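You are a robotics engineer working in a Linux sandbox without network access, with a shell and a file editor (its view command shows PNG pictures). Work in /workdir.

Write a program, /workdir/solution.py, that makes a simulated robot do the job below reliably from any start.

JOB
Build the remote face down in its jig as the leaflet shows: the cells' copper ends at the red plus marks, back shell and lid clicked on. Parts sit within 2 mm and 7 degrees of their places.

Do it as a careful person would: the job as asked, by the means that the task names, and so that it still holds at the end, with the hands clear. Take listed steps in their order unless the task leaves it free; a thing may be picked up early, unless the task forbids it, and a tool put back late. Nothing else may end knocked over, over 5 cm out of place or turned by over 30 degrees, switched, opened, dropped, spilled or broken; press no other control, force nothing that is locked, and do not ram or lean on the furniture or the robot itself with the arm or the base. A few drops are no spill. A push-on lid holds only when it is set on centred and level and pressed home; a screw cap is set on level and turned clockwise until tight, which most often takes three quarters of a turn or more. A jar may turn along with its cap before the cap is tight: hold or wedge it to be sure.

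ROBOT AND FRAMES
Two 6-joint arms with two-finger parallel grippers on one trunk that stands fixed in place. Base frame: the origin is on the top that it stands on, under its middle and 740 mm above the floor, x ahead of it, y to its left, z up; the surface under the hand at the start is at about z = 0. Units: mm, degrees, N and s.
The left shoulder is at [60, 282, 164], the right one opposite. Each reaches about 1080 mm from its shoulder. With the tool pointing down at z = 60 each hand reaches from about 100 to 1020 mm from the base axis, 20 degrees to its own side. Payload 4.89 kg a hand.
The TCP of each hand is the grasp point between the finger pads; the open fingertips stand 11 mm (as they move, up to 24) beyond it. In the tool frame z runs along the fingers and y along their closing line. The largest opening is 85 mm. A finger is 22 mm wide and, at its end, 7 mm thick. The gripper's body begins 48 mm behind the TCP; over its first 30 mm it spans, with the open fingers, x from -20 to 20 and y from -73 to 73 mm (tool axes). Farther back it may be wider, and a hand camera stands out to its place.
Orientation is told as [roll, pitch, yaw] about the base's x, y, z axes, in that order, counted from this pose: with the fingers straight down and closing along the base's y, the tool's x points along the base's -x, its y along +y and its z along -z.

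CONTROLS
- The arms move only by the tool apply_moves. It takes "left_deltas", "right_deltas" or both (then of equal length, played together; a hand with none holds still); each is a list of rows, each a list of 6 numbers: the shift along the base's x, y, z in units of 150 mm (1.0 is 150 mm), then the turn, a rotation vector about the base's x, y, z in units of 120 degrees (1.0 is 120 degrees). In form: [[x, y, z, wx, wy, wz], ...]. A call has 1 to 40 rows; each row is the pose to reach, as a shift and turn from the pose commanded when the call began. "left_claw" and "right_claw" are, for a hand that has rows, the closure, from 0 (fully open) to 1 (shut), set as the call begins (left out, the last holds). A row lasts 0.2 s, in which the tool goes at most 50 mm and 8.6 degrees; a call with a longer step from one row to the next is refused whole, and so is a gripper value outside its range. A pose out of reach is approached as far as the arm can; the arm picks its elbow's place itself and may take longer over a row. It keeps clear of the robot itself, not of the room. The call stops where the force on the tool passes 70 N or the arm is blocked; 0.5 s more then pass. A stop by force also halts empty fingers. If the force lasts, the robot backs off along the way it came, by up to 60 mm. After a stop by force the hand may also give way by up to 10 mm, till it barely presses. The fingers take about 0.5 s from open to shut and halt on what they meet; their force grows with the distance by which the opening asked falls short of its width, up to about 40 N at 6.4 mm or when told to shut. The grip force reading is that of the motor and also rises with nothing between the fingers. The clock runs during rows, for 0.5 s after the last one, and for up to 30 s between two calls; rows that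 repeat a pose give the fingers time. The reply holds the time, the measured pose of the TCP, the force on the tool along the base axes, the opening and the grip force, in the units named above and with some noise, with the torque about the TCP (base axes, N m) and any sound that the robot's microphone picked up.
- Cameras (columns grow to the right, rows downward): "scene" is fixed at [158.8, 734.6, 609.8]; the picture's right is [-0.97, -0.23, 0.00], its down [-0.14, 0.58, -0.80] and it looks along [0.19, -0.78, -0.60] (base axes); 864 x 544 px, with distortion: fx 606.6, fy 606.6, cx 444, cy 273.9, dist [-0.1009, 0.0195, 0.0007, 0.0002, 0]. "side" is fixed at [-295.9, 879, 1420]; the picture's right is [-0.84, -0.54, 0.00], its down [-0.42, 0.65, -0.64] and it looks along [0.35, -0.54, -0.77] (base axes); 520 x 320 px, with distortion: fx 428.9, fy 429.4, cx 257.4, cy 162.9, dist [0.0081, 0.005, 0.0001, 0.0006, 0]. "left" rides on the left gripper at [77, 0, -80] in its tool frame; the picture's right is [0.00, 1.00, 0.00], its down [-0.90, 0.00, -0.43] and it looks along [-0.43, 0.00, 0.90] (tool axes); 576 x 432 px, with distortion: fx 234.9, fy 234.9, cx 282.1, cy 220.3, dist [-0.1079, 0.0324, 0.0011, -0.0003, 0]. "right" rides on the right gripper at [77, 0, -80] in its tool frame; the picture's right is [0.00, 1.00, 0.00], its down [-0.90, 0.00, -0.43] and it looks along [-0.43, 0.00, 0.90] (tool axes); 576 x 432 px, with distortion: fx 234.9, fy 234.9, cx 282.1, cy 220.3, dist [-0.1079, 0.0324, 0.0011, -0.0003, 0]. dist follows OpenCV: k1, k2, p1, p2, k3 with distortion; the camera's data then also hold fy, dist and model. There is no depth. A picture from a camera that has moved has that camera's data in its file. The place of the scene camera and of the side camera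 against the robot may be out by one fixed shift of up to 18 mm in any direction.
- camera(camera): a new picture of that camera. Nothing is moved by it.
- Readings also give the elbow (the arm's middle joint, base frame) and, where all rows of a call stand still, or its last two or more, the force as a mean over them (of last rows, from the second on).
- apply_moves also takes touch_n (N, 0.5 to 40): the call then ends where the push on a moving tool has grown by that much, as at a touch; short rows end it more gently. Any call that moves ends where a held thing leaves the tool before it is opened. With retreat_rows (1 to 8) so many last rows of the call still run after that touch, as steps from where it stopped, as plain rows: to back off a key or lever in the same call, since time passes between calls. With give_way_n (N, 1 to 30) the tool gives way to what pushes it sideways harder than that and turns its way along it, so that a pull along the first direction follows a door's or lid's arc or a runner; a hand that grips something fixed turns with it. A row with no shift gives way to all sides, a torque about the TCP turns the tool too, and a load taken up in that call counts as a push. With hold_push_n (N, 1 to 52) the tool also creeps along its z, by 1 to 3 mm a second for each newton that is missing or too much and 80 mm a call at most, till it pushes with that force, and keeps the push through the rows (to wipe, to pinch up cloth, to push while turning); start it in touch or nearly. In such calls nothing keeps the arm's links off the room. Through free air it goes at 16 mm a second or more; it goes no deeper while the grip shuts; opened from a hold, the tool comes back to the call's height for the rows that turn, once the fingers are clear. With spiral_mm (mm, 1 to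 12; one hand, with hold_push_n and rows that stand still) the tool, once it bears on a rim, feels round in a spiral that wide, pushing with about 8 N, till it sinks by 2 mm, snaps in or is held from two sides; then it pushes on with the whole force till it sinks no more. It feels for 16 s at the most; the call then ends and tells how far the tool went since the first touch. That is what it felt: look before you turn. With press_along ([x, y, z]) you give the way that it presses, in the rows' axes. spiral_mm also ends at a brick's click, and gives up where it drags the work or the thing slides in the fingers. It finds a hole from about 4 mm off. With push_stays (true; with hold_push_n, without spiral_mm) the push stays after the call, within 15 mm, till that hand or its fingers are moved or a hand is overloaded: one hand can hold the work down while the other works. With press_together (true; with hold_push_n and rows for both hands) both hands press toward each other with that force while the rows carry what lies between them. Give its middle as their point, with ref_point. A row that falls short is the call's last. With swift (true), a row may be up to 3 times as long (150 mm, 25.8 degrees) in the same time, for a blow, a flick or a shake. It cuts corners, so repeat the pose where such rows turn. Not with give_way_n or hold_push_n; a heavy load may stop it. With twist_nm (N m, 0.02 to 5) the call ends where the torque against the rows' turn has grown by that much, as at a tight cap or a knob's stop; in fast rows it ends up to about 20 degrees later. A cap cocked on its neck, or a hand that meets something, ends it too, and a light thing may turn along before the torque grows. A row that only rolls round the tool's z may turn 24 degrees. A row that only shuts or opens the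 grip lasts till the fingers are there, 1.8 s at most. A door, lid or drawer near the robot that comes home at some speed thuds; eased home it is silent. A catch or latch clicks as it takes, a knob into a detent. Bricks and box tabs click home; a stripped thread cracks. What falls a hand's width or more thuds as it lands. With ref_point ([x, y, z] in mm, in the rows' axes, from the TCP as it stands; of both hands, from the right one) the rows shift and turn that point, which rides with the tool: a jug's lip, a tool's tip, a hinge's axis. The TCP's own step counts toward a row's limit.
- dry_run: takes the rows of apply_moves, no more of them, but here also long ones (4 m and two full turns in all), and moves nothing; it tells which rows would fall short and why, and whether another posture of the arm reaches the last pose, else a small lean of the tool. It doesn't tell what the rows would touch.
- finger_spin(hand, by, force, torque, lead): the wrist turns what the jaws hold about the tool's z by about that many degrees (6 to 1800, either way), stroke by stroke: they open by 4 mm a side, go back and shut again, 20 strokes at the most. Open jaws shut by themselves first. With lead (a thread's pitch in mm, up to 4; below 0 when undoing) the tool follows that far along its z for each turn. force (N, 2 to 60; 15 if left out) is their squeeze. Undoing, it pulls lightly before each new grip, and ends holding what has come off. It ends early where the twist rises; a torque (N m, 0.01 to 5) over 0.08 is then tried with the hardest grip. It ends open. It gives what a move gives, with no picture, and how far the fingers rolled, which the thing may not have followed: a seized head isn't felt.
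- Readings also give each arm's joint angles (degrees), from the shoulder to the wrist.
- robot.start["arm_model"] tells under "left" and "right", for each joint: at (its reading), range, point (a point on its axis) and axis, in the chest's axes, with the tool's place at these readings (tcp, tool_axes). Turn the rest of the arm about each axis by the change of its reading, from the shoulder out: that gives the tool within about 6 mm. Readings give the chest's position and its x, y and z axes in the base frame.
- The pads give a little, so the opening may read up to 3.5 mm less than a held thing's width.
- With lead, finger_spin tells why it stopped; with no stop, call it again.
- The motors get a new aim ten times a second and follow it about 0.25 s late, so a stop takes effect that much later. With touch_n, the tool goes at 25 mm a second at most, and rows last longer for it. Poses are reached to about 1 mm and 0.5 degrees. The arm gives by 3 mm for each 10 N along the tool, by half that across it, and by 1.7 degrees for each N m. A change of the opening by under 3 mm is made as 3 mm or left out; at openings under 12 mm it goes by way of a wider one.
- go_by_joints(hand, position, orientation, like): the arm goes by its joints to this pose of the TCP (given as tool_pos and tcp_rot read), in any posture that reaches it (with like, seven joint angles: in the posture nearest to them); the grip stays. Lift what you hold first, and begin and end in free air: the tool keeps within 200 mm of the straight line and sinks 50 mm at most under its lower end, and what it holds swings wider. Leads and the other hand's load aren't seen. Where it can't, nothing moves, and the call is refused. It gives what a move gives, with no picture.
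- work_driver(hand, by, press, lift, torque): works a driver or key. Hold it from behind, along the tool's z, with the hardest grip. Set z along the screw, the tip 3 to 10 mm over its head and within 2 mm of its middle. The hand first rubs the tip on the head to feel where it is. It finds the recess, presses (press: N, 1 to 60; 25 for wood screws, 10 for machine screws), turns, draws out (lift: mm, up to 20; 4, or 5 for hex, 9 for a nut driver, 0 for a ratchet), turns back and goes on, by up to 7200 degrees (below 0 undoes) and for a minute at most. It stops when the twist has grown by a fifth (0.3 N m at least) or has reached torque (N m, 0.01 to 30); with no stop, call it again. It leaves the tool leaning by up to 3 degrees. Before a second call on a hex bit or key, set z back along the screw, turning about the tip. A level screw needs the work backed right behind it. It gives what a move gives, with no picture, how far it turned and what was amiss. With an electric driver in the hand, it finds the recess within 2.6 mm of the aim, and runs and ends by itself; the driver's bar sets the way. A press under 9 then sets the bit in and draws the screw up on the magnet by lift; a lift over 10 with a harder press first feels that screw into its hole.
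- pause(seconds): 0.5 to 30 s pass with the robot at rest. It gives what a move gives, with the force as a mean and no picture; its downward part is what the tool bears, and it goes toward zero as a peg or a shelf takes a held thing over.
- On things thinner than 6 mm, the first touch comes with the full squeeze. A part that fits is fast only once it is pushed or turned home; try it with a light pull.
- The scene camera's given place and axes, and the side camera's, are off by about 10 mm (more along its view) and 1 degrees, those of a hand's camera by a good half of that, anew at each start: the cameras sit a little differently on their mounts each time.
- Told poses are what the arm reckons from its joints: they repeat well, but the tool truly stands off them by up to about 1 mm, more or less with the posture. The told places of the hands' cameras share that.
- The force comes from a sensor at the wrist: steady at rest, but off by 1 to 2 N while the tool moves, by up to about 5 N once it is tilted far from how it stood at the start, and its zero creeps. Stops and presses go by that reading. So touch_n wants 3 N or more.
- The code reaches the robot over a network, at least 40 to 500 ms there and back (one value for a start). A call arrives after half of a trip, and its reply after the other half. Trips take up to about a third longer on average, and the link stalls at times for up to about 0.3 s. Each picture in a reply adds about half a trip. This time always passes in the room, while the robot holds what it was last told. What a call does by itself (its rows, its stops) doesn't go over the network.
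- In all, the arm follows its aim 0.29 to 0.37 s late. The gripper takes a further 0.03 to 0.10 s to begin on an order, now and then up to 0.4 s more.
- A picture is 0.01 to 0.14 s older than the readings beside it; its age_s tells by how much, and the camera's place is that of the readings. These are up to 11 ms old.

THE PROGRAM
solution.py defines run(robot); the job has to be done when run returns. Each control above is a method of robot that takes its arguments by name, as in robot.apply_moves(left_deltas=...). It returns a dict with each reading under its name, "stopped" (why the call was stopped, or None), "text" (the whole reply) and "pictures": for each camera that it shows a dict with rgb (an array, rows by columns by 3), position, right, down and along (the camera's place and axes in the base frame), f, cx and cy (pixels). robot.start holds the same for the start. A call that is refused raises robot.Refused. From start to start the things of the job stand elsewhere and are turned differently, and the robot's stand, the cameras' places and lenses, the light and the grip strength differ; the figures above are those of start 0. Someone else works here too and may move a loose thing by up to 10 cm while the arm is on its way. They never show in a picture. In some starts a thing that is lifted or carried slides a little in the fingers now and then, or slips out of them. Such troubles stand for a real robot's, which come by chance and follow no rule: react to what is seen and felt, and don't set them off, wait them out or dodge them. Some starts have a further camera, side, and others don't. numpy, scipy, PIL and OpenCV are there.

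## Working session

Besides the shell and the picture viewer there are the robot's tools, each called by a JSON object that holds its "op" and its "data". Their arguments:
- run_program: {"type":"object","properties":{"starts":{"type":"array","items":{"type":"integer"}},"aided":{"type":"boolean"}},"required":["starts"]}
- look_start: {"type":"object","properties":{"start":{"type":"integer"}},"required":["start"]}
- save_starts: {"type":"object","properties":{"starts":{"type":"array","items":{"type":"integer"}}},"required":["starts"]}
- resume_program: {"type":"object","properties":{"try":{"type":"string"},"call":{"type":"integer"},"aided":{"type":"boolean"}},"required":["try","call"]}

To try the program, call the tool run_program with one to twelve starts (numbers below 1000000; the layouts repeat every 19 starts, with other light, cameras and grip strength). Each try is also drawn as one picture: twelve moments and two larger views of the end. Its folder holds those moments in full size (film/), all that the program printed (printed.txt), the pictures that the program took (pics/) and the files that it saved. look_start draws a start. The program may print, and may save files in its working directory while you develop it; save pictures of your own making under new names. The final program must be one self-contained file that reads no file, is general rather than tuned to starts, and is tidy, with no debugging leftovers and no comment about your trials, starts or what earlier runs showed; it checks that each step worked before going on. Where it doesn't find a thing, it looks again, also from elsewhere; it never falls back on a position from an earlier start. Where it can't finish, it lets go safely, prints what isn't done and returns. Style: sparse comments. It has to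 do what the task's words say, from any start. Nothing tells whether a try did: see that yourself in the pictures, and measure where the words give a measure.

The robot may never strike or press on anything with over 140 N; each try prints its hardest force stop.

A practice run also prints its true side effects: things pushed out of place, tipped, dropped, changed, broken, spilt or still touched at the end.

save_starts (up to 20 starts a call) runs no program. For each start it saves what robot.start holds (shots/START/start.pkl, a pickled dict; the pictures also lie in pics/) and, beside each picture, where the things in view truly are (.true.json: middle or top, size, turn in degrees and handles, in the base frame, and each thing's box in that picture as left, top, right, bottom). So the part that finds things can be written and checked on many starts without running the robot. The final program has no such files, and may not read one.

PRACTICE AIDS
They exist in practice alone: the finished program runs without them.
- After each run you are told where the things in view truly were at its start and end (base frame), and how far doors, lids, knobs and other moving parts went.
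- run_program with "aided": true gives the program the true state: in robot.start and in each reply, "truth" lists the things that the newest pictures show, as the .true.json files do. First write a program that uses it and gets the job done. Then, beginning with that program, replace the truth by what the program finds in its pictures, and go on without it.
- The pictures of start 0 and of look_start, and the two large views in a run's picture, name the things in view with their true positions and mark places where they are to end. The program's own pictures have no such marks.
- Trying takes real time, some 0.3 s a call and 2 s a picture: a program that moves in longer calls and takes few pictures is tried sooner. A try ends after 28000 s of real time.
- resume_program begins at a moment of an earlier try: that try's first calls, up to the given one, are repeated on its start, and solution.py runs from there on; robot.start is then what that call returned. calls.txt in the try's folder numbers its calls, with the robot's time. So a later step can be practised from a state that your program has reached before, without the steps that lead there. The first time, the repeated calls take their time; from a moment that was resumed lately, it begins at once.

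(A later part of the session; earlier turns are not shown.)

```bash
cd /workdir; cat src/p3*
```

```text
# ---------------------------------------------------------------- vision

# Colours are logarithms of red / green, blue / green and green. The ranges are counted from the table's colour.
TABLE_HUE = np.array([-0.23, -0.14])
COLOURS = {
    'table': ((-0.13, -0.07, -1.2), (0.07, 0.12, 0.6)),
    'neutral': ((0.13, 0.09, -3.0), (0.3, 0.25, 2.0)),
    'paper': ((0.21, 0.04, 0.15), (0.3, 0.12, 1.0)),
    'dark': ((0.05, -0.05, -9.0), (0.4, 0.35, -0.8)),
    'navy': ((-0.5, 0.38, -1.5), (0.1, 1.2, 0.2)),
    'blue': ((-0.12, 0.26, -0.7), (0.1, 0.5, 1.0)),
    'wood': ((0.42, -0.38, -1.3), (0.58, -0.13, 0.6)),
    'brown': ((0.42, -1.5, -3.0), (1.2, -0.17, 0.6)),
    'green': ((-3.0, -1.5, -1.5), (-0.03, -0.09, 1.0)),
    'orange': ((0.68, -3.0, -1.0), (1.5, -0.38, 1.0)),
    'copper': ((0.64, -1.5, -1.5), (1.1, -0.22, 0.5)),
    'pink': ((0.48, 0.27, -1.2), (1.3, 0.8, 0.6)),
    'red': ((0.42, 0.06, -3.0), (3.0, 0.6, 0.6)),
}
COLOUR_FADE = (0.08, 0.08, 0.35)
GRID = 4
RECOGNISED, CONVINCING = 1.1, 1.5


def read(image, pixels):
    return cv2.remap(image, *pixels, cv2.INTER_LINEAR)


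class View:
    """A picture of a hand camera with the hand's pose."""

    def __init__(self, picture, hand):
        self.hand, self.tool, self.opening = hand, hand.tool, hand.opening
        self.picture = picture
        self.lens = [float(v) for v in (picture['f'], picture['fy'], picture['cx'], picture['cy'], *picture['dist'])]
        self.rgb = picture['rgb'].astype(np.float32)
        self.gripper = gripper_boxes(self.opening)
        self.grid = np.mgrid[GRID // 2:self.rgb.shape[0]:GRID, GRID // 2:self.rgb.shape[1]:GRID][::-1].transpose(1, 2, 0)

    @property
    def camera(self):
        return self.tool @ self.hand.mount

    def through_lens(self, x, y, depth):
        depth = np.maximum(depth, 1e-3)
        x, y = np.clip(x / depth, -2, 2), np.clip(y / depth, -2, 2)
        fx, fy, cx, cy, k1, k2, p1, p2, k3 = self.lens
        r = x * x + y * y
        s = 1 + r * (k1 + r * (k2 + r * k3)) + 2 * p1 * y + 2 * p2 * x
        return fx * (x * s + p2 * r) + cx, fy * (y * s + p1 * r) + cy

    def project(self, points, camera=None):
        C = self.camera if camera is None else camera
        return np.stack(self.through_lens(*((points - C[:3, 3]) @ C[:3, :3]).T), -1)

    def pixels(self, poses, points):
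        """The columns and rows at which the points are seen, for each of many poses."""
        to_camera = (inv(self.camera) @ poses)[:, :3].transpose(1, 0, 2).astype(np.float32)
        return self.through_lens(*to_camera @ np.c_[points, np.ones(len(points))].T.astype(np.float32))

    def on_plane(self, pixels, z):
        fx, fy, cx, cy, *distortion = self.lens
        K = np.array([[fx, 0, cx], [0, fy, cy], [0, 0, 1]])
        flat = cv2.undistortPoints(np.array(pixels, float).reshape(-1, 1, 2), K, np.array(distortion))[:, 0]
        rays = np.c_[flat, np.ones(len(flat))] @ self.camera[:3, :3].T
        eye = self.camera[:3, 3]
        return eye + rays * ((eye[2] - z) / np.maximum(-rays[:, 2], 0.05))[:, None]

    def hidden(self, points, T, boxes):
        to_local = inv(T)
        return blocked(apply(to_local, points), apply(to_local, self.camera[:3, 3]), boxes)

    def colours(self):
        red, green, blue = np.log(cv2.GaussianBlur(self.rgb, (0, 0), 0.7) + 3).transpose(2, 0, 1)
        colours = np.dstack([red - green, blue - green, green])
        table = colours[(abs(colours[..., :2] - TABLE_HUE) < 0.1).all(2)]
        return colours - (np.median(table, 0) if len(table) > 5000 else np.r_[TABLE_HUE, np.median(green)]).astype(np.float32)

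    def mask(self, chosen):
        return cv2.resize(chosen.reshape(self.grid.shape[:2]).astype(np.float32), self.rgb.shape[1::-1])

    def past_fingers(self):
        hidden = self.hidden(self.on_plane(self.grid, 10), self.tool, self.gripper[:-2] + [-1, 1] * 3)
        return self.mask(~hidden & (self.grid[..., 1].ravel() < 0.9 * len(self.rgb)))

    def free(self):
        """Where the picture shows the bench, and neither the fingers nor the leaflet or a wall."""
        room, ground = self.hand.room, self.on_plane(self.grid, 10)
        return self.past_fingers * self.mask(room.holds(ground) & ~self.hidden(ground, room.leaflet, room.leaflet_boxes + [-8, 8, -5, 0, 0, 0]))

    @functools.lru_cache(maxsize=48)
    def likeness(self, colour, blur=0.0):
        """From 0 to 1, how well each pixel has the colour.

        A 'spot' is anything small that stands out; 'sheen' is a streak that is bluer than both its sides.
        """
        if blur:
            like = cv2.GaussianBlur(self.likeness(colour), (0, 0), blur)
        elif colour == 'ground':
            like = np.maximum(self.likeness('table'), self.likeness('wood'))
        elif colour == 'sheen':
            disc = cv2.getStructuringElement(cv2.MORPH_ELLIPSE, (15, 15))
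            rise = cv2.morphologyEx(cv2.GaussianBlur(self.colours[..., 1], (0, 0), 1.0), cv2.MORPH_TOPHAT, disc)
            like = np.clip((rise - np.median(rise) - 0.012) / 0.06, 0, 1)
        elif colour == 'spot':
            fine = self.colours * np.float32([2.5, 2.5, 1])
            around = (cv2.medianBlur(np.clip(fine * 32 + 128.5, 0, 255).astype(np.uint8), 17) - np.float32(128)) / 32
            like = np.clip((norm(fine - around) - 0.12) / 0.25, 0, 1)
        else:
            like = 1
            for channel, low, high, fade in zip(cv2.split(self.colours), *COLOURS[colour], COLOUR_FADE):
                like = like * np.clip(1 - np.maximum(low - channel, channel - high) / fade, 0, 1)
        return like.astype(np.float32)

    def sample(self, image, T, points):
        return read(image, self.pixels(T[None], np.array(points, float)))[0]

    def shows(self, model, T):
        return self.sample(self.free, T, model.corners).min() > 0.5

    def match(self, model, poses, blur=0.7, masked=True):
        """How well the colours fit the model at each of the poses, 1 at best."""
        total, probes = 0, model.probes[model.posture(poses[0])]
        for colour, weight, points in probes:
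            pixels = [self.pixels(poses, p) for p in points]
            like = functools.reduce(np.minimum, [read(self.likeness(colour, blur), p) for p in pixels])
            seen = read(self.free if masked else self.past_fingers, pixels[0])
            total = total + weight * (like * seen).sum(1) / np.maximum(seen.sum(1), 0.7 * seen.shape[1])
        return total / sum(max(0, probe[1]) for probe in probes)

    def visible_edges(self, model, T, screens=()):
        """The model's edge samples that are in sight: point, pixel and direction in the picture."""
        point, along, facing, radius = np.split(model.edges, [3, 6, 9], axis=1)
        ray = apply(inv(T), self.camera[:3, 3]) - point
        side = np.cross(along, ray)
        point = point + radius * side / norm(side)[:, None]
        world = apply(T, point)
        pixel = self.project(world)
        tangent = self.project(apply(T, point + 0.1 * along)) - pixel
        seen = (pixel > 10).all(1) & (pixel < np.array(self.rgb.shape[1::-1]) - 10).all(1) & (norm(tangent) > 0.03)
        seen &= (facing * ray).sum(1) >= 0.25 * norm(facing) * norm(ray)
        seen &= ~self.hidden(world, T, model.boxes)
        if model.name != 'fingers':
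            seen &= ~self.hidden(world, self.tool, self.gripper + [-0.7, 0.7, 0, 0, 0, 0.5])
        for other, at in screens:
            seen &= ~self.hidden(world, at, other.boxes + [-0.5, 0.5] * 3)
        return point[seen], pixel[seen], tangent[seen] / norm(tangent[seen])[:, None]

    def gradients(self):
        smooth = cv2.GaussianBlur(self.rgb, (0, 0), 0.9)
        scale = 8 * (cv2.blur(smooth.mean(2), (7, 7)) + 0.3 * self.rgb.mean())[..., None]
        x, y = (cv2.Sobel(smooth, cv2.CV_32F, *order) / scale for order in ((1, 0), (0, 1)))
        return np.dstack([(y * y).sum(2), -2 * (x * y).sum(2), (x * x).sum(2)])

    def edge_match(self, edges, poses):
        """For each pose, the share of the given edge samples that fall on an edge running their way."""
        point, (tx, ty) = edges[0], edges[2].T
        if len(point) < 5:
            return np.zeros(len(poses))
        yy, xy, xx = cv2.split(read(self.gradients, self.pixels(poses, point)))
        slope = np.sqrt(np.maximum((tx * tx - ty * ty) * (yy - xx) + 2 * tx * ty * xy, 0))
        return (slope / (slope + 0.1)).mean(1)

    def find_edges(self, model, T, reach, screens=()):
        """For the model's visible edge samples: point, nearest edge pixel, edge normal and weight."""
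        point, pixel, tangent = self.visible_edges(model, T, screens)
        if not len(point):
            return point, pixel, tangent, np.zeros(0)
        normal = tangent[:, ::-1] * [1, -1]
        offsets = np.arange(-reach - 1, reach + 1.01, 0.25)
        profile = 0
        for k in (-1, 0, 1):
            at = (pixel[:, None] + normal[:, None] * offsets[:, None] + k * tangent[:, None]).astype(np.float32)
            profile = profile + cv2.remap(self.rgb, at[..., 0], at[..., 1], cv2.INTER_CUBIC) / 3
        slope = 4 * norm(ndimage.gaussian_filter1d(profile, 2.0, axis=1, order=1, mode='nearest'))
        slope /= profile.mean((1, 2))[:, None] + 0.3 * self.rgb.mean()
        inner = offsets[1:-1]
        peak = (slope[:, 1:-1] >= slope[:, :-2]) & (slope[:, 1:-1] > slope[:, 2:]) & (abs(inner) <= reach)
        merit = peak * slope[:, 1:-1] * np.exp(-0.5 * (inner / (0.6 * reach)) ** 2)
        best = merit.argmax(1) + 1
        a, b, c = (slope[np.arange(len(best)), best + k] for k in (-1, 0, 1))
        shift = offsets[best] + 0.125 * np.clip((a - c) / np.minimum(a - 2 * b + c, -1e-9), -1, 1)
        return point, pixel + normal * shift[:, None], normal, (merit.max(1) > 0) * np.clip((b - 0.03) / 0.15, 0, 1)

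    def edge_errors(self, found, T, camera=None):
        point, pixel, normal, _ = found
        return ((self.project(apply(T, point), camera) - pixel) * normal).sum(1)


def solve(errors, weights, x, spread, scale, rounds=3):
    """Robust Gauss-Newton steps with a prior around zero; returns the solution and its covariance."""
    prior = 0.5 / np.asarray(spread, float) ** 2
    for _ in range(rounds):
        e = errors(x)
        J = np.array([(errors(x + 1e-3 * d) - e) * 1e3 for d in np.eye(len(x))]).T
        w = weights / (1 + (e / scale) ** 2)
        H = J.T @ (J * w[:, None]) + np.diag(prior)
        x = x - np.linalg.solve(H, J.T @ (w * e) + prior * x)
    return x, inv(H)


def varied(model, T, axes):
    """A function that shifts T along the axes and turns it about the model's middle."""
    frame = axes.copy()
    frame[:3, 3] = apply(T, model.middle)
    local = inv(frame) @ T
    return lambda x: frame @ twist(x) @ local


def fit_edges(model, guess, views, spread, screens=(), axes=pose(), reaches=(3, 2, 1.5, 1.5)):
    """Refines a pose; also returns the share of the visible edges that lie where the model has them."""
    at, x = varied(model, guess, axes), np.zeros(6)
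    for reach in reaches:
        found = [view.find_edges(model, at(x), reach, screens) for view in views]
        weights = np.concatenate([f[3] for f in found])
        if weights.sum() < 5:
            return guess, 0.0

        def errors(x):
            T = at(x)
            return np.concatenate([view.edge_errors(f, T) for view, f in zip(views, found)])
        x, _ = solve(errors, weights, x, spread, max(0.35, reach / 4), 2)
    return at(x), float(np.mean(weights * np.exp(-0.5 * (errors(x) / 0.5) ** 2)))


def climb(model, guess, score, spread, axes=pose(), rounds=5):
    """Random search for a better pose."""
    at, x, random = varied(model, guess, axes), np.zeros(6), np.random.default_rng(0)
    for k in range(rounds):
        tries = x + random.normal(size=(300, 6)) * spread * 0.6 ** k
        tries[0] = x
        x = tries[score(at(tries)).argmax()]
    return at(x)


def colour_match(model, views, poses, blur=0.7):
    return sum(view.match(model, poses, blur) for view in views) / len(views)


def refine(model, guess, views, spread, screens=()):
    """Brings a rough pose onto the part by colours and edges; returns a score, 2 at best, and the pose."""
    edges = [view.visible_edges(model, guess, screens) for view in views]
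    T = climb(model, guess, lambda poses: sum(view.match(model, poses) + view.edge_match(e, poses)
                                              for view, e in zip(views, edges)), np.array(spread) * (np.array(spread) > 0.6))
    T, quality = fit_edges(model, T, views, spread, screens)
    return quality + colour_match(model, views, T[None])[0], T


def thinned(points, spacing):
    return points[np.sort(np.unique(np.round(points[:, :2] / spacing) @ [1, 1e5], return_index=True)[1])]


def search(model, views, rests, where=None, count=3, effort=30000):
    """Rough poses, anywhere in the first view, at which the colours suit the model best."""
    turns = twist(np.outer(np.arange(0, 360 / len(model.symmetries), 7.5), np.eye(6)[5]))
    view, starts, scores = views[0], [], []
    for rest in rests:
        colour, _, points = model.probes[model.posture(rest)][0]
        anchor = points[0][norm(points[0] - model.middle).argmin()]
        like = view.likeness(colour, 0.7) * view.free
        pixels = np.argwhere(like > 0.45)
        if not len(pixels):
            continue
        pixels = pixels[np.argsort(-view.likeness(colour, 1.5)[tuple(pixels.T)])]
        seeds, spacing = thinned(view.on_plane(pixels[:, ::-1], apply(rest, anchor)[2]), 2.0), 2.0
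        seeds = seeds[where(seeds)] if where else seeds
        while len(seeds) * len(turns) > effort:
            spacing *= 1.2
            seeds = thinned(seeds, spacing)
        if len(seeds):
            poses = np.repeat((turns @ rest)[None], len(seeds), 0)
            poses[..., :3, 3] += seeds[:, None] - carry(turns @ rest, anchor[None])[:, 0]
            starts.append(poses.reshape(-1, 4, 4))
            scores.append(colour_match(model, views, starts[-1], 1.5))
    if not starts:
        return []
    starts, scores, found = np.concatenate(starts), np.concatenate(scores), []
    while len(found) < count and scores.max() > 0.2:
        best = scores.argmax()
        found.append(climb(model, starts[best], functools.partial(colour_match, model, views), np.array([4, 4, 0, 0, 0, 4]), rounds=4))
        pixels = view.project(carry(starts, model.middle[None])[:, 0])
        scores[norm(pixels - pixels[best]) < 0.6 * norm(view.project(apply(found[-1], model.corners)) - pixels[best]).max()] = 0
    return found


def recognise(model, views, doubts, guesses=()):
    """The likeliest pose of a part in any of the views, as (score, pose, view).

    Each doubt is (model, pose, penalty): something else is there, or the part was looked for there in vain.
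    """
    fits = []
    for view in views:
        def penalty(points):
            return sum(cost * view.hidden(points, T, other.bounds) for other, T, cost in doubts) + np.zeros(len(points))
        for T in [*guesses, *search(model, [view], model.rests, lambda p: penalty(p) == 0),
                  *search(model, [view], model.rests + model.perches, lambda p: penalty(p) > 0, 2)]:
            score, T = refine(model, T, [view], [2, 2, 3, 2, 2, 3])
            score -= penalty(apply(T, model.middle)[None])[0] + model.doubt * (1 + 1.5 * model.lies_flat(T))
            fits.append((score, T, view))
    return max(fits, key=first, default=(0, None, None))


def at_rest(model, T, rest, eye):
    """The pose that looks like T from the eye, but lies as the rest does."""
    middle, level = apply(T, model.middle), apply(rest, model.middle)
    axis = int(model.posture(rest) != ON_END)
    U = pose(yaw=np.angle(complex(*T[:2, axis]) / complex(*rest[:2, axis]), deg=True)) @ rest
    return shifted(U, *(eye + (middle - eye) * (eye[2] - level[2]) / (eye[2] - middle[2]) - apply(U, model.middle)))


def sunk(model, T, screens):
    """How far the pose has the part's middle inside the table or the work."""
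    middle = apply(T, model.middle)
    return max(-middle[2], lift_over(middle[None], [(other.boxes, at) for other, at in screens], 0))


def after_fall(model, guess, views, screens):
    """Fits of a part that lies near the guess, but may have landed at any height, tilted or upside down."""
    view, fits, tilted = views[0], [], 0.18 if model.lies_flat(guess) else 0.08
    middle = view.project(apply(guess, model.middle)[None])
    reach = 1.5 * norm(view.project(apply(guess, model.corners)) - middle).max()
    lies = {tuple(np.round(rest[2, :3])): rest for rest in model.rests if model.posture(rest) in (model.posture(guess), UPRIGHT)}
    for lie in map(model.grounded, [*lies.values(), *model.tumbles]):
        rough = [T for z in range(0, 36, 4)
                 for T in search(model, views, [shifted(lie, z=z)], lambda p: norm(view.project(p) - middle) < reach, 1, 4000)]
        for T in sorted(rough, key=lambda T: -colour_match(model, views, T[None])[0])[:2]:
            for U in [T, model.half_turned(T, 'yaw')][:3 - len(model.symmetries)]:
                for spread, doubt in (([2, 2, 3, 0.2, 0.2, 3], 0.02), ([3, 3, 4, 12, 12, 4], tilted), ([2, 2, 2, 5, 5, 3], tilted)):
                    score, U = refine(model, U, views, spread, screens)
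                    fits.append((score - doubt, U))
    return fits


def settle_on(model, guess, views, screens=(), disturbed=False):
    """The best of the ways in which the part may lie at about this place, as (score, pose)."""
    eye, flat = views[0].camera[:3, 3], model.lies_flat(guess)
    guesses = [guess] if flat or len(model.symmetries) > 1 else [guess, model.half_turned(guess, 'yaw')]
    rests = [rest for rest in model.rests + model.perches if model.posture(rest) == model.posture(guess)] or [model.grounded(UPSIDE_DOWN)]
    fits = [refine(model, at_rest(model, T, rest, eye), views, [2, 2, 0.4, 0.4, 0.4, 3], screens) for T in guesses for rest in rests]
    for T in guesses + [max(fits, key=first)[1]]:
        score, T = refine(model, T, views, [3, 3, 3, 4, 4, 4], screens)
        fits.append((score - (0.06 if len(views) > 1 and not flat else 0.15), T))
    if len(views) > 1 and (disturbed or max(fits, key=first)[0] < CONVINCING):
        fits += after_fall(model, guess, views, screens)
    score, T = max(((score - 0.15 * min(sunk(model, T, screens), 4), T) for score, T in fits), key=first)
    if flat and T[:3, 2] @ guess[:3, 2] < 0:
        T = model.half_turned(T, 'roll')
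    return score, T


def track(model, held, view):
    """How a held part sits in the fingers now, given how it sat before."""
    guess, firm = view.tool @ held, [1, 0.5, 0.5, 0.7, 2, 1.5]
    edges = view.visible_edges(model, guess)

    def unlikely(poses):
        return 0.006 * norm(carry(poses, model.corners) - apply(guess, model.corners)).mean(1) ** 1.5
    slid = climb(model, guess, lambda poses: view.edge_match(edges, poses) + 0.3 * view.match(model, poses) - unlikely(poses),
                 np.array([4, 0, 3, 0, 7, 0]), view.tool)
    T, quality = fit_edges(model, guess, [view], firm, axes=view.tool)
    slid, better = fit_edges(model, slid, [view], [1, 0.5, 1, 0.7, 2, 1.5], axes=view.tool)
    return (inv(view.tool) @ slid, better) if better - unlikely(slid[None])[0] > quality + 0.1 else (inv(view.tool) @ T, quality)


def cramped(model, T, view):
    """Whether something stands close to the foot of a part that lies flat."""
    points = [(0, y, -z) for y in np.linspace(-20, 20, 9) for z in (5, 9, 13, 17)]
    ground, seen = view.sample(view.likeness('table' if T[2, 3] < 7 else 'ground'), T, points), view.sample(view.free, T, points)
    return ((1 - ground) * seen).mean() > 0.1


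def bareness(model, T, view, way):
    """How much bare table the view shows on this side of the part; anything else counts against it."""
    swept = np.vstack([apply(T, model.corners)[:, :2], apply(T, model.middle)[:2] + 18 * compass(12)])
    points = np.vstack([np.c_[swept, np.zeros(len(swept))] + distance * way for distance in range(10, 61, 10)])
    seen = view.sample(view.free, pose(), points) * ~view.hidden(points, T, model.bounds)
    return (seen * (view.sample(view.likeness('table', 1.5), pose(), points) - 0.88)).mean()


def table_points(view):
    bare = cv2.erode(view.likeness('table', 2), np.ones((3, 3)))
    points = view.on_plane(view.grid[bare[view.grid[..., 1], view.grid[..., 0]] > 0.6], 0)
    return points[points[:, 0] > 100]


def find_leaflet(views):
    def score(poses):
        return sum(view.match(LEAFLET, poses, 1.5, masked=False) for view in views)
    poses = twist([(x, y, 0, 0, 0, yaw) for x in range(480, 720, 8) for y in range(-300, 301, 40) for yaw in range(-130, -49, 4)])
    T = poses[score(poses).argmax()]
    for _ in range(3):
        T = climb(LEAFLET, T, score, np.array([80, 4, 0, 0, 0, 1.5]), T)
    return T


def find_jig(view):
    """The best fit of the jig; till the camera's mount is known, the jig may seem higher or lower than it is."""
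    rough = [T for z in (-20, -10, 0, 10, 20) for T in search(JIG, [view], [pose(z=z)], count=1, effort=15000)]
    fits = [refine(JIG, U, [view], [5, 5, 5, 2, 2, 2]) for T in rough for U in (T, JIG.half_turned(T, 'yaw'))]
    return max(fits, key=first, default=(0, None))


def fit_mount(hand, views, jig_poses):
    """Finds how the camera truly sits on the hand, from views of the jig and of the fingers."""
    jig = pose(*np.mean([T[:2, 3] for T in jig_poses], 0), 0, yaw_of(jig_poses[0]))
    spread = [20, 20, 0.4, 0.1, 0.1, 5, 10, 10, 10, 2, 2, 2]
    x = np.zeros(12)
    jig_edges = [view.find_edges(JIG, T, 1.5) for view, T in zip(views, jig_poses)]
    finger_edges = []
    for scale, reach in ((30, 0), (3, 0), (0.7, 3), (0.5, 2), (0.35, 1.5), (0.35, 1.5)):
        if reach:
            jig_edges = [view.find_edges(JIG, jig @ twist(x[:6]), reach) for view in views]
            finger_edges = [view.find_edges(finger_model(view.opening), view.tool, reach) for view in views]

        def errors(x):
            T, mount = jig @ twist(x[:6]), NOMINAL_MOUNT @ twist(x[6:])
            return np.concatenate([v.edge_errors(f, T, v.tool @ mount) for v, f in zip(views, jig_edges)]
                                  + [v.edge_errors(f, v.tool, v.tool @ mount) for v, f in zip(views, finger_edges)])
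        weights = np.concatenate([f[3] for f in jig_edges + finger_edges])
        x, _ = solve(errors, weights, x, spread, scale)
        hand.mount = NOMINAL_MOUNT @ twist(x[6:])
    return jig @ twist(x[:6]), float(np.mean(weights * np.exp(-0.5 * (errors(x) / 0.5) ** 2)))
```

```bash
cd /workdir; cat src/p2*; cat dev/t41.py
```

```text
# ---------------------------------------------------------------- models of the parts
# A part's x axis points to the remote's infrared end, its z axis up as it lies in the jig.

def line(a, b, gap=0.0, radius=0.0):
    """Edge samples: point, direction, facing normal, and the radius of a round outline."""
    a, b = np.array(a, float), np.array(b, float)
    length = norm(b - a)
    n = int(np.clip((length - 2 * gap) / 1.3, 1, 36))
    t = gap + (np.arange(n) + 0.5) / n * (length - 2 * gap)
    return [np.r_[a + s * (b - a) / length, (b - a) / length, 0, 0, 0, radius] for s in t]


def rectangle(x, y, z, half_x, half_y, gap=0.6):
    corners = [(x + i * half_x, y + j * half_y, z) for i, j in ((1, 1), (-1, 1), (-1, -1), (1, -1))]
    return [e for k in range(4) for e in line(corners[k - 1], corners[k], gap)]


def uprights(xs, half_y, z0, z1):
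    return [e for x in xs for y in (-half_y, half_y) for e in line((x, y, z0), (x, y, z1), 0.8)]


def compass(n):
    angles = np.arange(n) * 2 * np.pi / n
    return np.c_[np.cos(angles), np.sin(angles)]


def circle(x, y, z, radius, n=8):
    return [np.r_[x + radius * c, y + radius * s, z, -s, c, 0, 0, 0, 0, 0] for c, s in compass(n)]


def hoop(x, radius):
    return [np.r_[x, radius * c, radius * s, 0, -s, c, 0, c, s, 0] for c, s in compass(24)]


def both_sides(edges, xs=(1,)):
    return [e * np.r_[[i, j, 1] * 3, 1] for e in edges for i in xs for j in (1, -1)]


def plus_mark(x, y, z):
    arm = both_sides(line((1.2, 0.6, 0), (2.9, 0.6, 0)) + line((0.6, 1.2, 0), (0.6, 2.9, 0)), (1, -1))
    return [e + np.r_[x, y, z, np.zeros(7)] for e in arm * 3]


def patch(x0, x1, y0, y1, z, nx=3, ny=3):
    return [(x, y, z) for x in np.linspace(x0, x1, nx) for y in np.linspace(y0, y1, ny)]


def ring(half_x, half_y, z):
    return patch(-half_x, half_x, -half_y, half_y, z, 6, 2) + patch(-half_x, half_x, -half_y, half_y, z, 2, 6)


def outline(colour, half_x, half_y, height, margin):
    """Probes that expect the colour just inside a box's outline and not just outside it."""
    return [(colour, 1, ring(half_x - margin, half_y - margin, height)),
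            (colour, -1, ring(half_x + margin, half_y + margin, height), ring(half_x + margin, half_y + margin, 0))]


def flat_outline(colour, half_y, height):
    """The same for a thin part that lies on its face."""
    inside, outside = ([(0, y, x + height / 2) for x, y, _ in ring(height / 2 + m, half_y + m, 0)] for m in (-2, 3.5))
    return [(colour, 1, inside), (colour, -1, outside), ('ground', -0.5, inside), ('ground', 0.5, outside)]


def end_outline(colour, half_x, half_y, height):
    """The same for a thin part that stands on its end."""
    inside = [(-half_x / 2, y, x + height / 2) for x, y, _ in patch(2 - height / 2, height / 2 - 2, 2 - half_y, half_y - 2, 0, 3, 5)]
    outside = [[(x, y, z + height / 2) for x, z, _ in ring(half_x + 2.5, height / 2 + 2.5, 0)] for y in (half_y, -half_y)]
    return [(colour, 1, inside), (colour, -0.7, *outside), ('ground', -0.5, inside),
            ('ground', 0.4, [(0, y, x + height / 2) for x, y, _ in ring(height / 2 + 3.5, half_y + 3.5, 0)])]


UPRIGHT, FLAT, ON_END, OVERTURNED = 'upright', 'flat', 'on end', 'overturned'
UPSIDE_DOWN = pose(pitch=180)


class Model:
    """Edges for exact fits, boxes for hiding and collisions, colour probes for searches.

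    A probe is (colour, weight, points[, points]); of paired points the poorer match counts.
    Each posture has its own probes: a thin part may lie flat or stand on its end, others may lie upside down.
    Searches start from the rests (on the table or a stand), the perches (on the work) and, after a fall, the tumbles.
    The doubt is taken off the score of a part that other things easily resemble.
    """

    def __init__(self, name, edges, boxes, probes=(), rests=(pose(),), perches=(), tumbles=(), fallen=None, symmetric=False, doubt=0.0):
        self.name, self.rests, self.perches, self.tumbles, self.doubt = name, list(rests), list(perches), list(tumbles), doubt
        self.edges = np.array(edges, float).reshape(-1, 10)
        self.boxes = np.array(boxes, float).reshape(-1, 6)
        self.probes = {posture: [(p[0], p[1], np.array(p[2:], float)) for p in group]
                       for posture, group in {UPRIGHT: probes, **(fallen or {})}.items()}
        self.low, self.high = self.boxes[:, 0::2].min(0), self.boxes[:, 1::2].max(0)
        self.middle = (self.low + self.high) / 2
        self.bounds = np.c_[self.low - 3, self.high + 3].reshape(1, 6)
        self.corners = np.array(list(itertools.product(*zip(self.low, self.high))))
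        self.hull = lattice(np.c_[self.low, self.high])
        self.symmetries = [pose(), pose(yaw=180)][:1 + symmetric]

    def posture(self, T):
        fit = {UPRIGHT: abs(T[2, 2]), FLAT: abs(T[2, 0]), ON_END: abs(T[2, 1]), OVERTURNED: -2 * T[2, 2] - 0.3}
        return max(self.probes, key=fit.get)

    def lies_flat(self, T):
        return self.posture(T) == FLAT

    def grounded(self, T):
        return shifted(T, z=-apply(T, self.corners)[:, 2].min())

    def footprint(self, T):
        """An upright box round the part, and its frame."""
        frame = pose(*T[:2, 3], 0, yaw_of(T))
        corners = apply(inv(frame) @ T, self.corners)
        return np.c_[corners.min(0), corners.max(0)].reshape(1, 6), frame

    def half_turned(self, T, axis):
        return T @ pose(*self.middle, **{axis: 180}) @ pose(*-self.middle)


KEYS = [((i - 1.5) * 12.5, (j - 1) * 12.5) for i in range(4) for j in range(3)]

JIG = Model(
    'front shell',
    both_sides(line((61, 32.75, 13), (84, 32.75, 13), 0.6) + line((84, 13.7, 13), (84, 32.75, 13), 0.6)
               + line((61, 25.6, 13), (61, 32.75, 13), 0.6) + line((77, 13.7, 13), (84, 13.7, 13), 0.6)
               + line((84, 13.7, 4.6), (84, 32.75, 4.6), 0.6) + line((61, 25.6, 4.6), (61, 32.75, 4.6), 0.6)
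               + uprights((61, 84), 32.75, 4.6, 13), (1, -1))
    + rectangle(0, 0, 4.6, 104.5, 34.2, 2)
    + [e for x, y in KEYS for e in rectangle(x - 31.2, y, 11, 3.5, 5, 2)]
    + rectangle(9, 0, 11, 4.8, 11.3, 2) + rectangle(45, 0, 11, 15.4, 14.4, 2),
    [[-104.5, 104.5, -34.2, 34.2, 0, 4.6], [-76.4, 76.4, -25.2, 25.2, 9, 11]]
    + mirrored([[61, 84, 25.3, 32.75, 4.6, 13], [76.8, 84, 13.7, 32.75, 4.6, 13]], (1, -1))
    + mirrored([[-76.4, 76.4, 23.2, 25.2, 9, 16], [74.5, 76.4, 8.3, 25.2, 9, 16], [-76.4, -74.5, -1, 25.2, 9, 16],
                [24.7, 65.3, 17.3, 19.3, 9, 14], [24.7, 26.7, -1, 19.3, 9, 14], [63.3, 65.3, -1, 19.3, 9, 14],
                [69.3, 71.3, 5, 13.4, 9, 16], [18, 23, 10.5, 15.5, 9, 16.1], [-65.5, -60.5, 9.5, 14.5, 9, 16.1]])
    + [[19.3, 21.7, -14.2, -11.8, 16, 20], [-64.2, -61.8, 10.8, 13.2, 16, 20]],
    [('navy', 2, [(i * x, j * y, 13) for i in (1, -1) for j in (1, -1)
                  for x, y in ((64, 29), (70, 29), (76, 29), (81, 29), (80.5, 22), (80.5, 16.5))]),
     ('navy', -1, [(i * x, j * y, 13) for i in (1, -1) for j in (1, -1) for x, y in ((54, 29), (92, 22), (70, 19), (81, 5))]),
     ('neutral', 1, patch(-100, 100, -8, 8, 8, 9, 2))])

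DISPLAY = Model(
    'display', rectangle(0, 0, 4.3, 18, 17) + rectangle(0, 0, 0, 18, 17) + rectangle(-15.25, 0, 4.8, 1.75, 14),
    [[-18, 18, -17, 17, 0, 4.3]],
    [('pink', 1, patch(-15.2, -15.2, -12.5, 12.5, 4.6, 1, 8)), ('neutral', 1, patch(-10, 15.5, -14.5, 14.5, 4.3, 4, 4)),
     ('pink', -0.5, patch(-15.2, -15.2, -16, 16, 4.6, 1, 2) + patch(-11, -11, -12, 12, 4.3, 1, 2)),
     ('spot', -0.4, patch(-9, 13, -12, 12, 4.3, 5, 5)), ('neutral', -0.3, ring(20.5, 19.5, 4.3), ring(20.5, 19.5, 0))],
    [pose(z=17), pose()], [pose(z=12)])

MAT = Model(
    'key mat',
    rectangle(0, 0, 3.3, 25, 19, 3) + rectangle(0, 0, 0, 25, 19, 3) + [e for x, y in KEYS for e in circle(x, y, 3.5, 1.75)],
    [[-25, 25, -19, 19, 0, 3.3], [-22, 22, -17, 17, -3, 0]],
    outline('neutral', 25, 19, 3.3, 2.5)
    + [('spot', 1, [(x, y, 3.4) for x, y in KEYS]), ('spot', -1, patch(-12.5, 12.5, -6.25, 6.25, 3.3, 3, 2))],
    [pose(z=20), pose(z=3)], symmetric=True)

BUTTON = Model(
    'power button',
    rectangle(0, 0, 4, 6.5, 14, 2) + rectangle(0, 0, 0, 6.5, 14, 2) + rectangle(0, 0, -4, 4.5, 11, 2) + circle(0, 0, 4.2, 1.75, 12),
    [[-6.4, 6.4, -13.8, 13.8, 0, 4], [-4.5, 4.5, -11, 11, -4, 0]],
    outline('orange', 6.4, 13.8, 4, 2) + [('spot', 0.3, [(0, 0, 4.1)])], [pose(z=21), pose(z=4)],
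    tumbles=[UPSIDE_DOWN, pose(pitch=70)], symmetric=True,
    fallen={OVERTURNED: outline('orange', 6.4, 13.8, 4, 2) + [('orange', 0.3, *[[p] for p in patch(-2.5, 2.5, -2.5, 2.5, -2, 3, 3)])]})

WINDOW_PROFILE = [(-2.3, 0), (-2.3, 11), (0.1, 11), (0.1, 8), (1.9, 8), (2.3, 3), (2.3, 0)]
WINDOW = Model(
    'red window',
    both_sides([e for z in (0, 11.5) for a, b in zip(WINDOW_PROFILE, WINDOW_PROFILE[1:]) for e in line((*a, z), (*b, z), 0.2)])
    + uprights((-2.3, 0.1), 11, 0, 11.5) + uprights((1.9,), 8, 0, 11.5),
    [[-2.3, 0.1, -11, 11, 0, 11.5], [-1, 1.9, -8, 8, 0, 11.5], [-1, 2.3, -3, 3, 0, 11.5]],
    [('red', 1, patch(-1.2, 1.2, -7, 7, 11.5, 2, 4) + patch(-1.1, -1.1, -10, 10, 11.5, 1, 2) + patch(0, 0, -7, 7, 5, 1, 4)),
     ('red', -0.7, ring(4.8, 13.5, 11.5), ring(4.8, 13.5, 0)),
     ('ground', -0.5, patch(-1.2, 1.2, -7, 7, 11.5, 2, 4)), ('ground', 0.4, patch(-5, 5, -14, 14, 11.5, 2, 2))],
    [pose(), pose(z=8), pose(z=2.3, pitch=90), pose(z=2.3, pitch=-90), pose(z=11, roll=90)],
    [pose(z=13), pose(z=17, pitch=90), pose(z=17, pitch=-90)],
    fallen={FLAT: flat_outline('red', 11, 11.5), ON_END: end_outline('red', 2.3, 11, 11.5)})

BOARD = Model(
    'circuit board',
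    rectangle(0, 0, 1.6, 67, 20, 2) + rectangle(0, 0, 0, 67, 20, 2) + both_sides(rectangle(-15, 9.5, 1.8, 3.25, 3.25) * 2)
    + circle(21.5, -13, 1.6, 1.8) + circle(-62, 12, 1.6, 1.8) + circle(3, 0, 9.6, 6, 24) + rectangle(38.5, 0, 3, 5.8, 5.8),
    [[-67, 67, -20, 20, 0, 1.6], [-2, 8, -5, 5, 1, 9.6], [32.7, 44.3, -5.8, 5.8, 1, 3]],
    outline('green', 67, 20, 1.6, 3)
    + [('green', -0.5, patch(-15, -15, -9.5, 9.5, 1.8, 1, 2) + patch(36, 41, -3, 3, 3, 2, 2) + [(3, 0, 9.6)]),
       ('green', 0.5, patch(15, 15, -12, 12, 1.6, 1, 2) + patch(-41, -36, -3, 3, 1.6, 2, 2))], [pose(z=17), pose(z=2)])

BACK = Model(
    'back shell',
    both_sides(line((-15.8, 25.2, 17.5), (76.4, 25.2, 17.5), 1) + line((-76.4, 25.2, 8.3), (-16, 25.2, 8.3), 1)
               + line((-76.4, 25.2, 0), (76.4, 25.2, 0), 1) + line((76.4, 0, 17.5), (76.4, 25.2, 17.5), 0.6)
               + line((-15.8, 0, 17.5), (-15.8, 25.2, 17.5), 0.6) + line((-76.4, 0, 8.3), (-76.4, 25.2, 8.3), 0.6)
               + line((-76.4, 0, 0), (-76.4, 25.2, 0), 0.6) + line((76.4, 8.3, 0), (76.4, 25.2, 0), 0.6))
    + uprights((76.4,), 25.2, 0, 17.5) + uprights((-76.4,), 25.2, 0, 8.3)
    + plus_mark(-36, 9.5, 5.1) + plus_mark(-52, -9.5, 5.1),
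    [[-15.8, 76.4, -25.2, 25.2, 0, 17.5], [-76.4, 0, -25.2, 25.2, 0, 5], [-76.4, -74.4, -25.2, 25.2, 0, 8.3],
     [-21.5, -15, -23, 23, 0, 14.7], [-72, -64.3, -17, 17, 0, 10.7], [-70, 70, -23, 23, -4, 0]]
    + mirrored([[-76.4, 0, 23.2, 25.2, 0, 8.3]]
               + [[x - 2.2, x + 2.2, y - 1, y + 1, 0, 10] for x in (-58, -30) for y in (2.9, 16.1)]),
    [('neutral', 1, patch(-12, 73, -22, 22, 17.5, 7, 3) + patch(-73, -26, -21, 21, 7, 4, 2)),
     ('neutral', -1, ring(80.4, 29.2, 17.5), ring(80.4, 29.2, 0)),
     ('spot', 0.4, [(-36, 9.5, 5), (-52, -9.5, 5)]), ('spot', -0.4, patch(0, 66, -15, 15, 17.5, 6, 2))],
    [pose(z=12), pose(z=4)], [pose(z=21)])

PLATE_TOP = patch(0, 0, -13, 13, 10.5, 1, 10)
PAST_PLATE = patch(0, 0, -19, 19, 10.5, 1, 2) + patch(0, 0, -23, 23, 10.5, 1, 2)
PLATE = Model(
    'contact plate', rectangle(0, 0, 10.5, 1.0, 14.7) + rectangle(0, 0, 0, 1.5, 15),
    [[-1.5, 1.5, -15, 15, 0, 10.5]],
    [('sheen', 0.7, PLATE_TOP), ('spot', 0.4, PLATE_TOP), ('brown', -0.8, PLATE_TOP), ('red', -1, PLATE_TOP), ('navy', -1, PLATE_TOP),
     ('ground', 0.6, patch(-6, -6, -12, 12, 10.5, 1, 5) + PAST_PLATE, patch(6, 6, -12, 12, 10.5, 1, 5) + PAST_PLATE),
     ('sheen', -0.5, PAST_PLATE), ('spot', -0.4, PAST_PLATE), ('spot', -0.6, ring(7, 20, 10.5), ring(7, 20, 0))],
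    [pose(), pose(z=8), pose(z=1.5, pitch=90), pose(z=6, roll=24), pose(z=6, roll=-24)],
    [pose(z=22), pose(z=27, pitch=90), pose(z=35, pitch=90)],
    fallen={FLAT: flat_outline('neutral', 15, 10.5)}, symmetric=True, doubt=0.15)

CELL = Model(
    'cell', line((-22, 0, 0), (21, 0, 0), 1, 5.1) + line((-22, 0, 0), (21, 0, 0), 1, -5.1)
    + [e for x in (-21.5, 12.0, 21.0) for e in hoop(x, 5.1)],
    [[-22.1, 22.1, -3.6, 3.6, -3.6, 3.6], [-22.1, 22.1, -5.1, 5.1, -0.1, 0.1], [-22.1, 22.1, -0.1, 0.1, -5.1, 5.1]],
    [('copper', 1, patch(15, 19, -2.5, 2.5, 1, 3, 3)), ('neutral', 0.6, patch(-18, 8, -3, 3, 1, 7, 2)),
     ('dark', 0.6, patch(-18, 8, -3.5, 3.5, 0, 7, 2)), ('dark', -0.6, patch(-18, 8, -9, 9, 0, 7, 2)),
     ('copper', -0.4, patch(15, 19, -9, 9, 0, 2, 2) + [(27, 0, 0)]), ('dark', -0.2, patch(-28, -28, -2, 2, 0, 1, 3))],
    [pose(z=19), pose(z=5.1)], [pose(z=30)])

LID = Model(
    'battery lid',
    rectangle(0, 0, 9.2, 30, 25.1, 1) + both_sides(line((-30, 25.1, 0), (30, 25.1, 0), 1) + line((-30, 0, 0), (-30, 25.1, 0), 1))
    + both_sides(line((-28, 23.1, 0), (30, 23.1, 0), 1) + line((-28, 0, 0), (-28, 23.1, 0), 1) + line((30, 0, 7.2), (30, 23.1, 7.2), 1))
    + uprights((-30, 30), 25.1, 0, 9.2) + [e for x in (17.4, 20, 22.6) for e in line((x, -9, 9.2), (x, 9, 9.2), 1)],
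    [[-30, 30, -25.1, 25.1, 7.2, 9.2], [-30, -28, -25.1, 25.1, 0, 9.2]]
    + mirrored([[-30, 30, 23.1, 25.1, 0, 9.2], [-12, 12, 21.9, 23.1, -3.8, 9.2]]),
    outline('blue', 30, 25.1, 9.2, 2.5), [pose(z=3.8)], [pose(z=16), pose(z=29)], [UPSIDE_DOWN],
    {OVERTURNED: outline('blue', 30, 25.1, 9.2, 2.5)})

SHEET = [(x, -96 + 0.51 * z, z) for x in np.linspace(-203, 203, 11) for z in (8, 20)]
BEFORE_SHEET = patch(-203, 203, -104, -104, 0, 11, 1) + patch(-218, 218, -100, -92, 0, 2, 3)
LEAFLET = Model(
    'leaflet', [], [[-210, 210, -97 + 0.51 * z, 97, z, z + 15] for z in range(0, 265, 15)],
    [('paper', 1, SHEET), ('table', -1, SHEET), ('table', 1, BEFORE_SHEET), ('paper', -1, BEFORE_SHEET)])


def finger_model(opening):
    y, tip = opening / 2, tip_reach(opening)
    edges = line((-PAD_HALF, y, tip - 34), (-PAD_HALF, y, tip - 4)) + line((-7, y, tip), (7, y, tip)) * 2
    return Model('fingers', both_sides(edges), gripper_boxes(opening)[:2])
from dv import *
ims=[]
for a in sys.argv[1:]:
    run,tag=a.split(':'); D=pickle.load(open(f'../runs/{run}/shots.pkl','rb'))
    for s in D['shots']:
        if s['tag'].startswith(tag) or str(s['call']) in tag.split(','):
            im=np.ascontiguousarray(s['picture']['rgb'][::-1,::-1,::-1]); k=int(os.environ.get('K',0))
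            if k: im=im[216-k*3//4:216+k*3//4,288-k:288+k]
            im=cv2.resize(im,(int(os.environ.get('S',400)),int(os.environ.get('S',400))*3//4),interpolation=cv2.INTER_AREA if not k else cv2.INTER_CUBIC); cv2.putText(im,f"{run[-2:]} {s['call']} {s['tag']}",(3,14),0,.45,(0,255,255),1); ims.append(im)
cv2.imwrite('../tmp/a.png',grid(ims[:int(os.environ.get('N',12))],int(os.environ.get('C',3))))
```

```bash
cd /workdir/dev; N=6 S=520 C=3 K=130 python t41.py 027_start105:213,218,220,230,231,237
```

```text
(no output)
```

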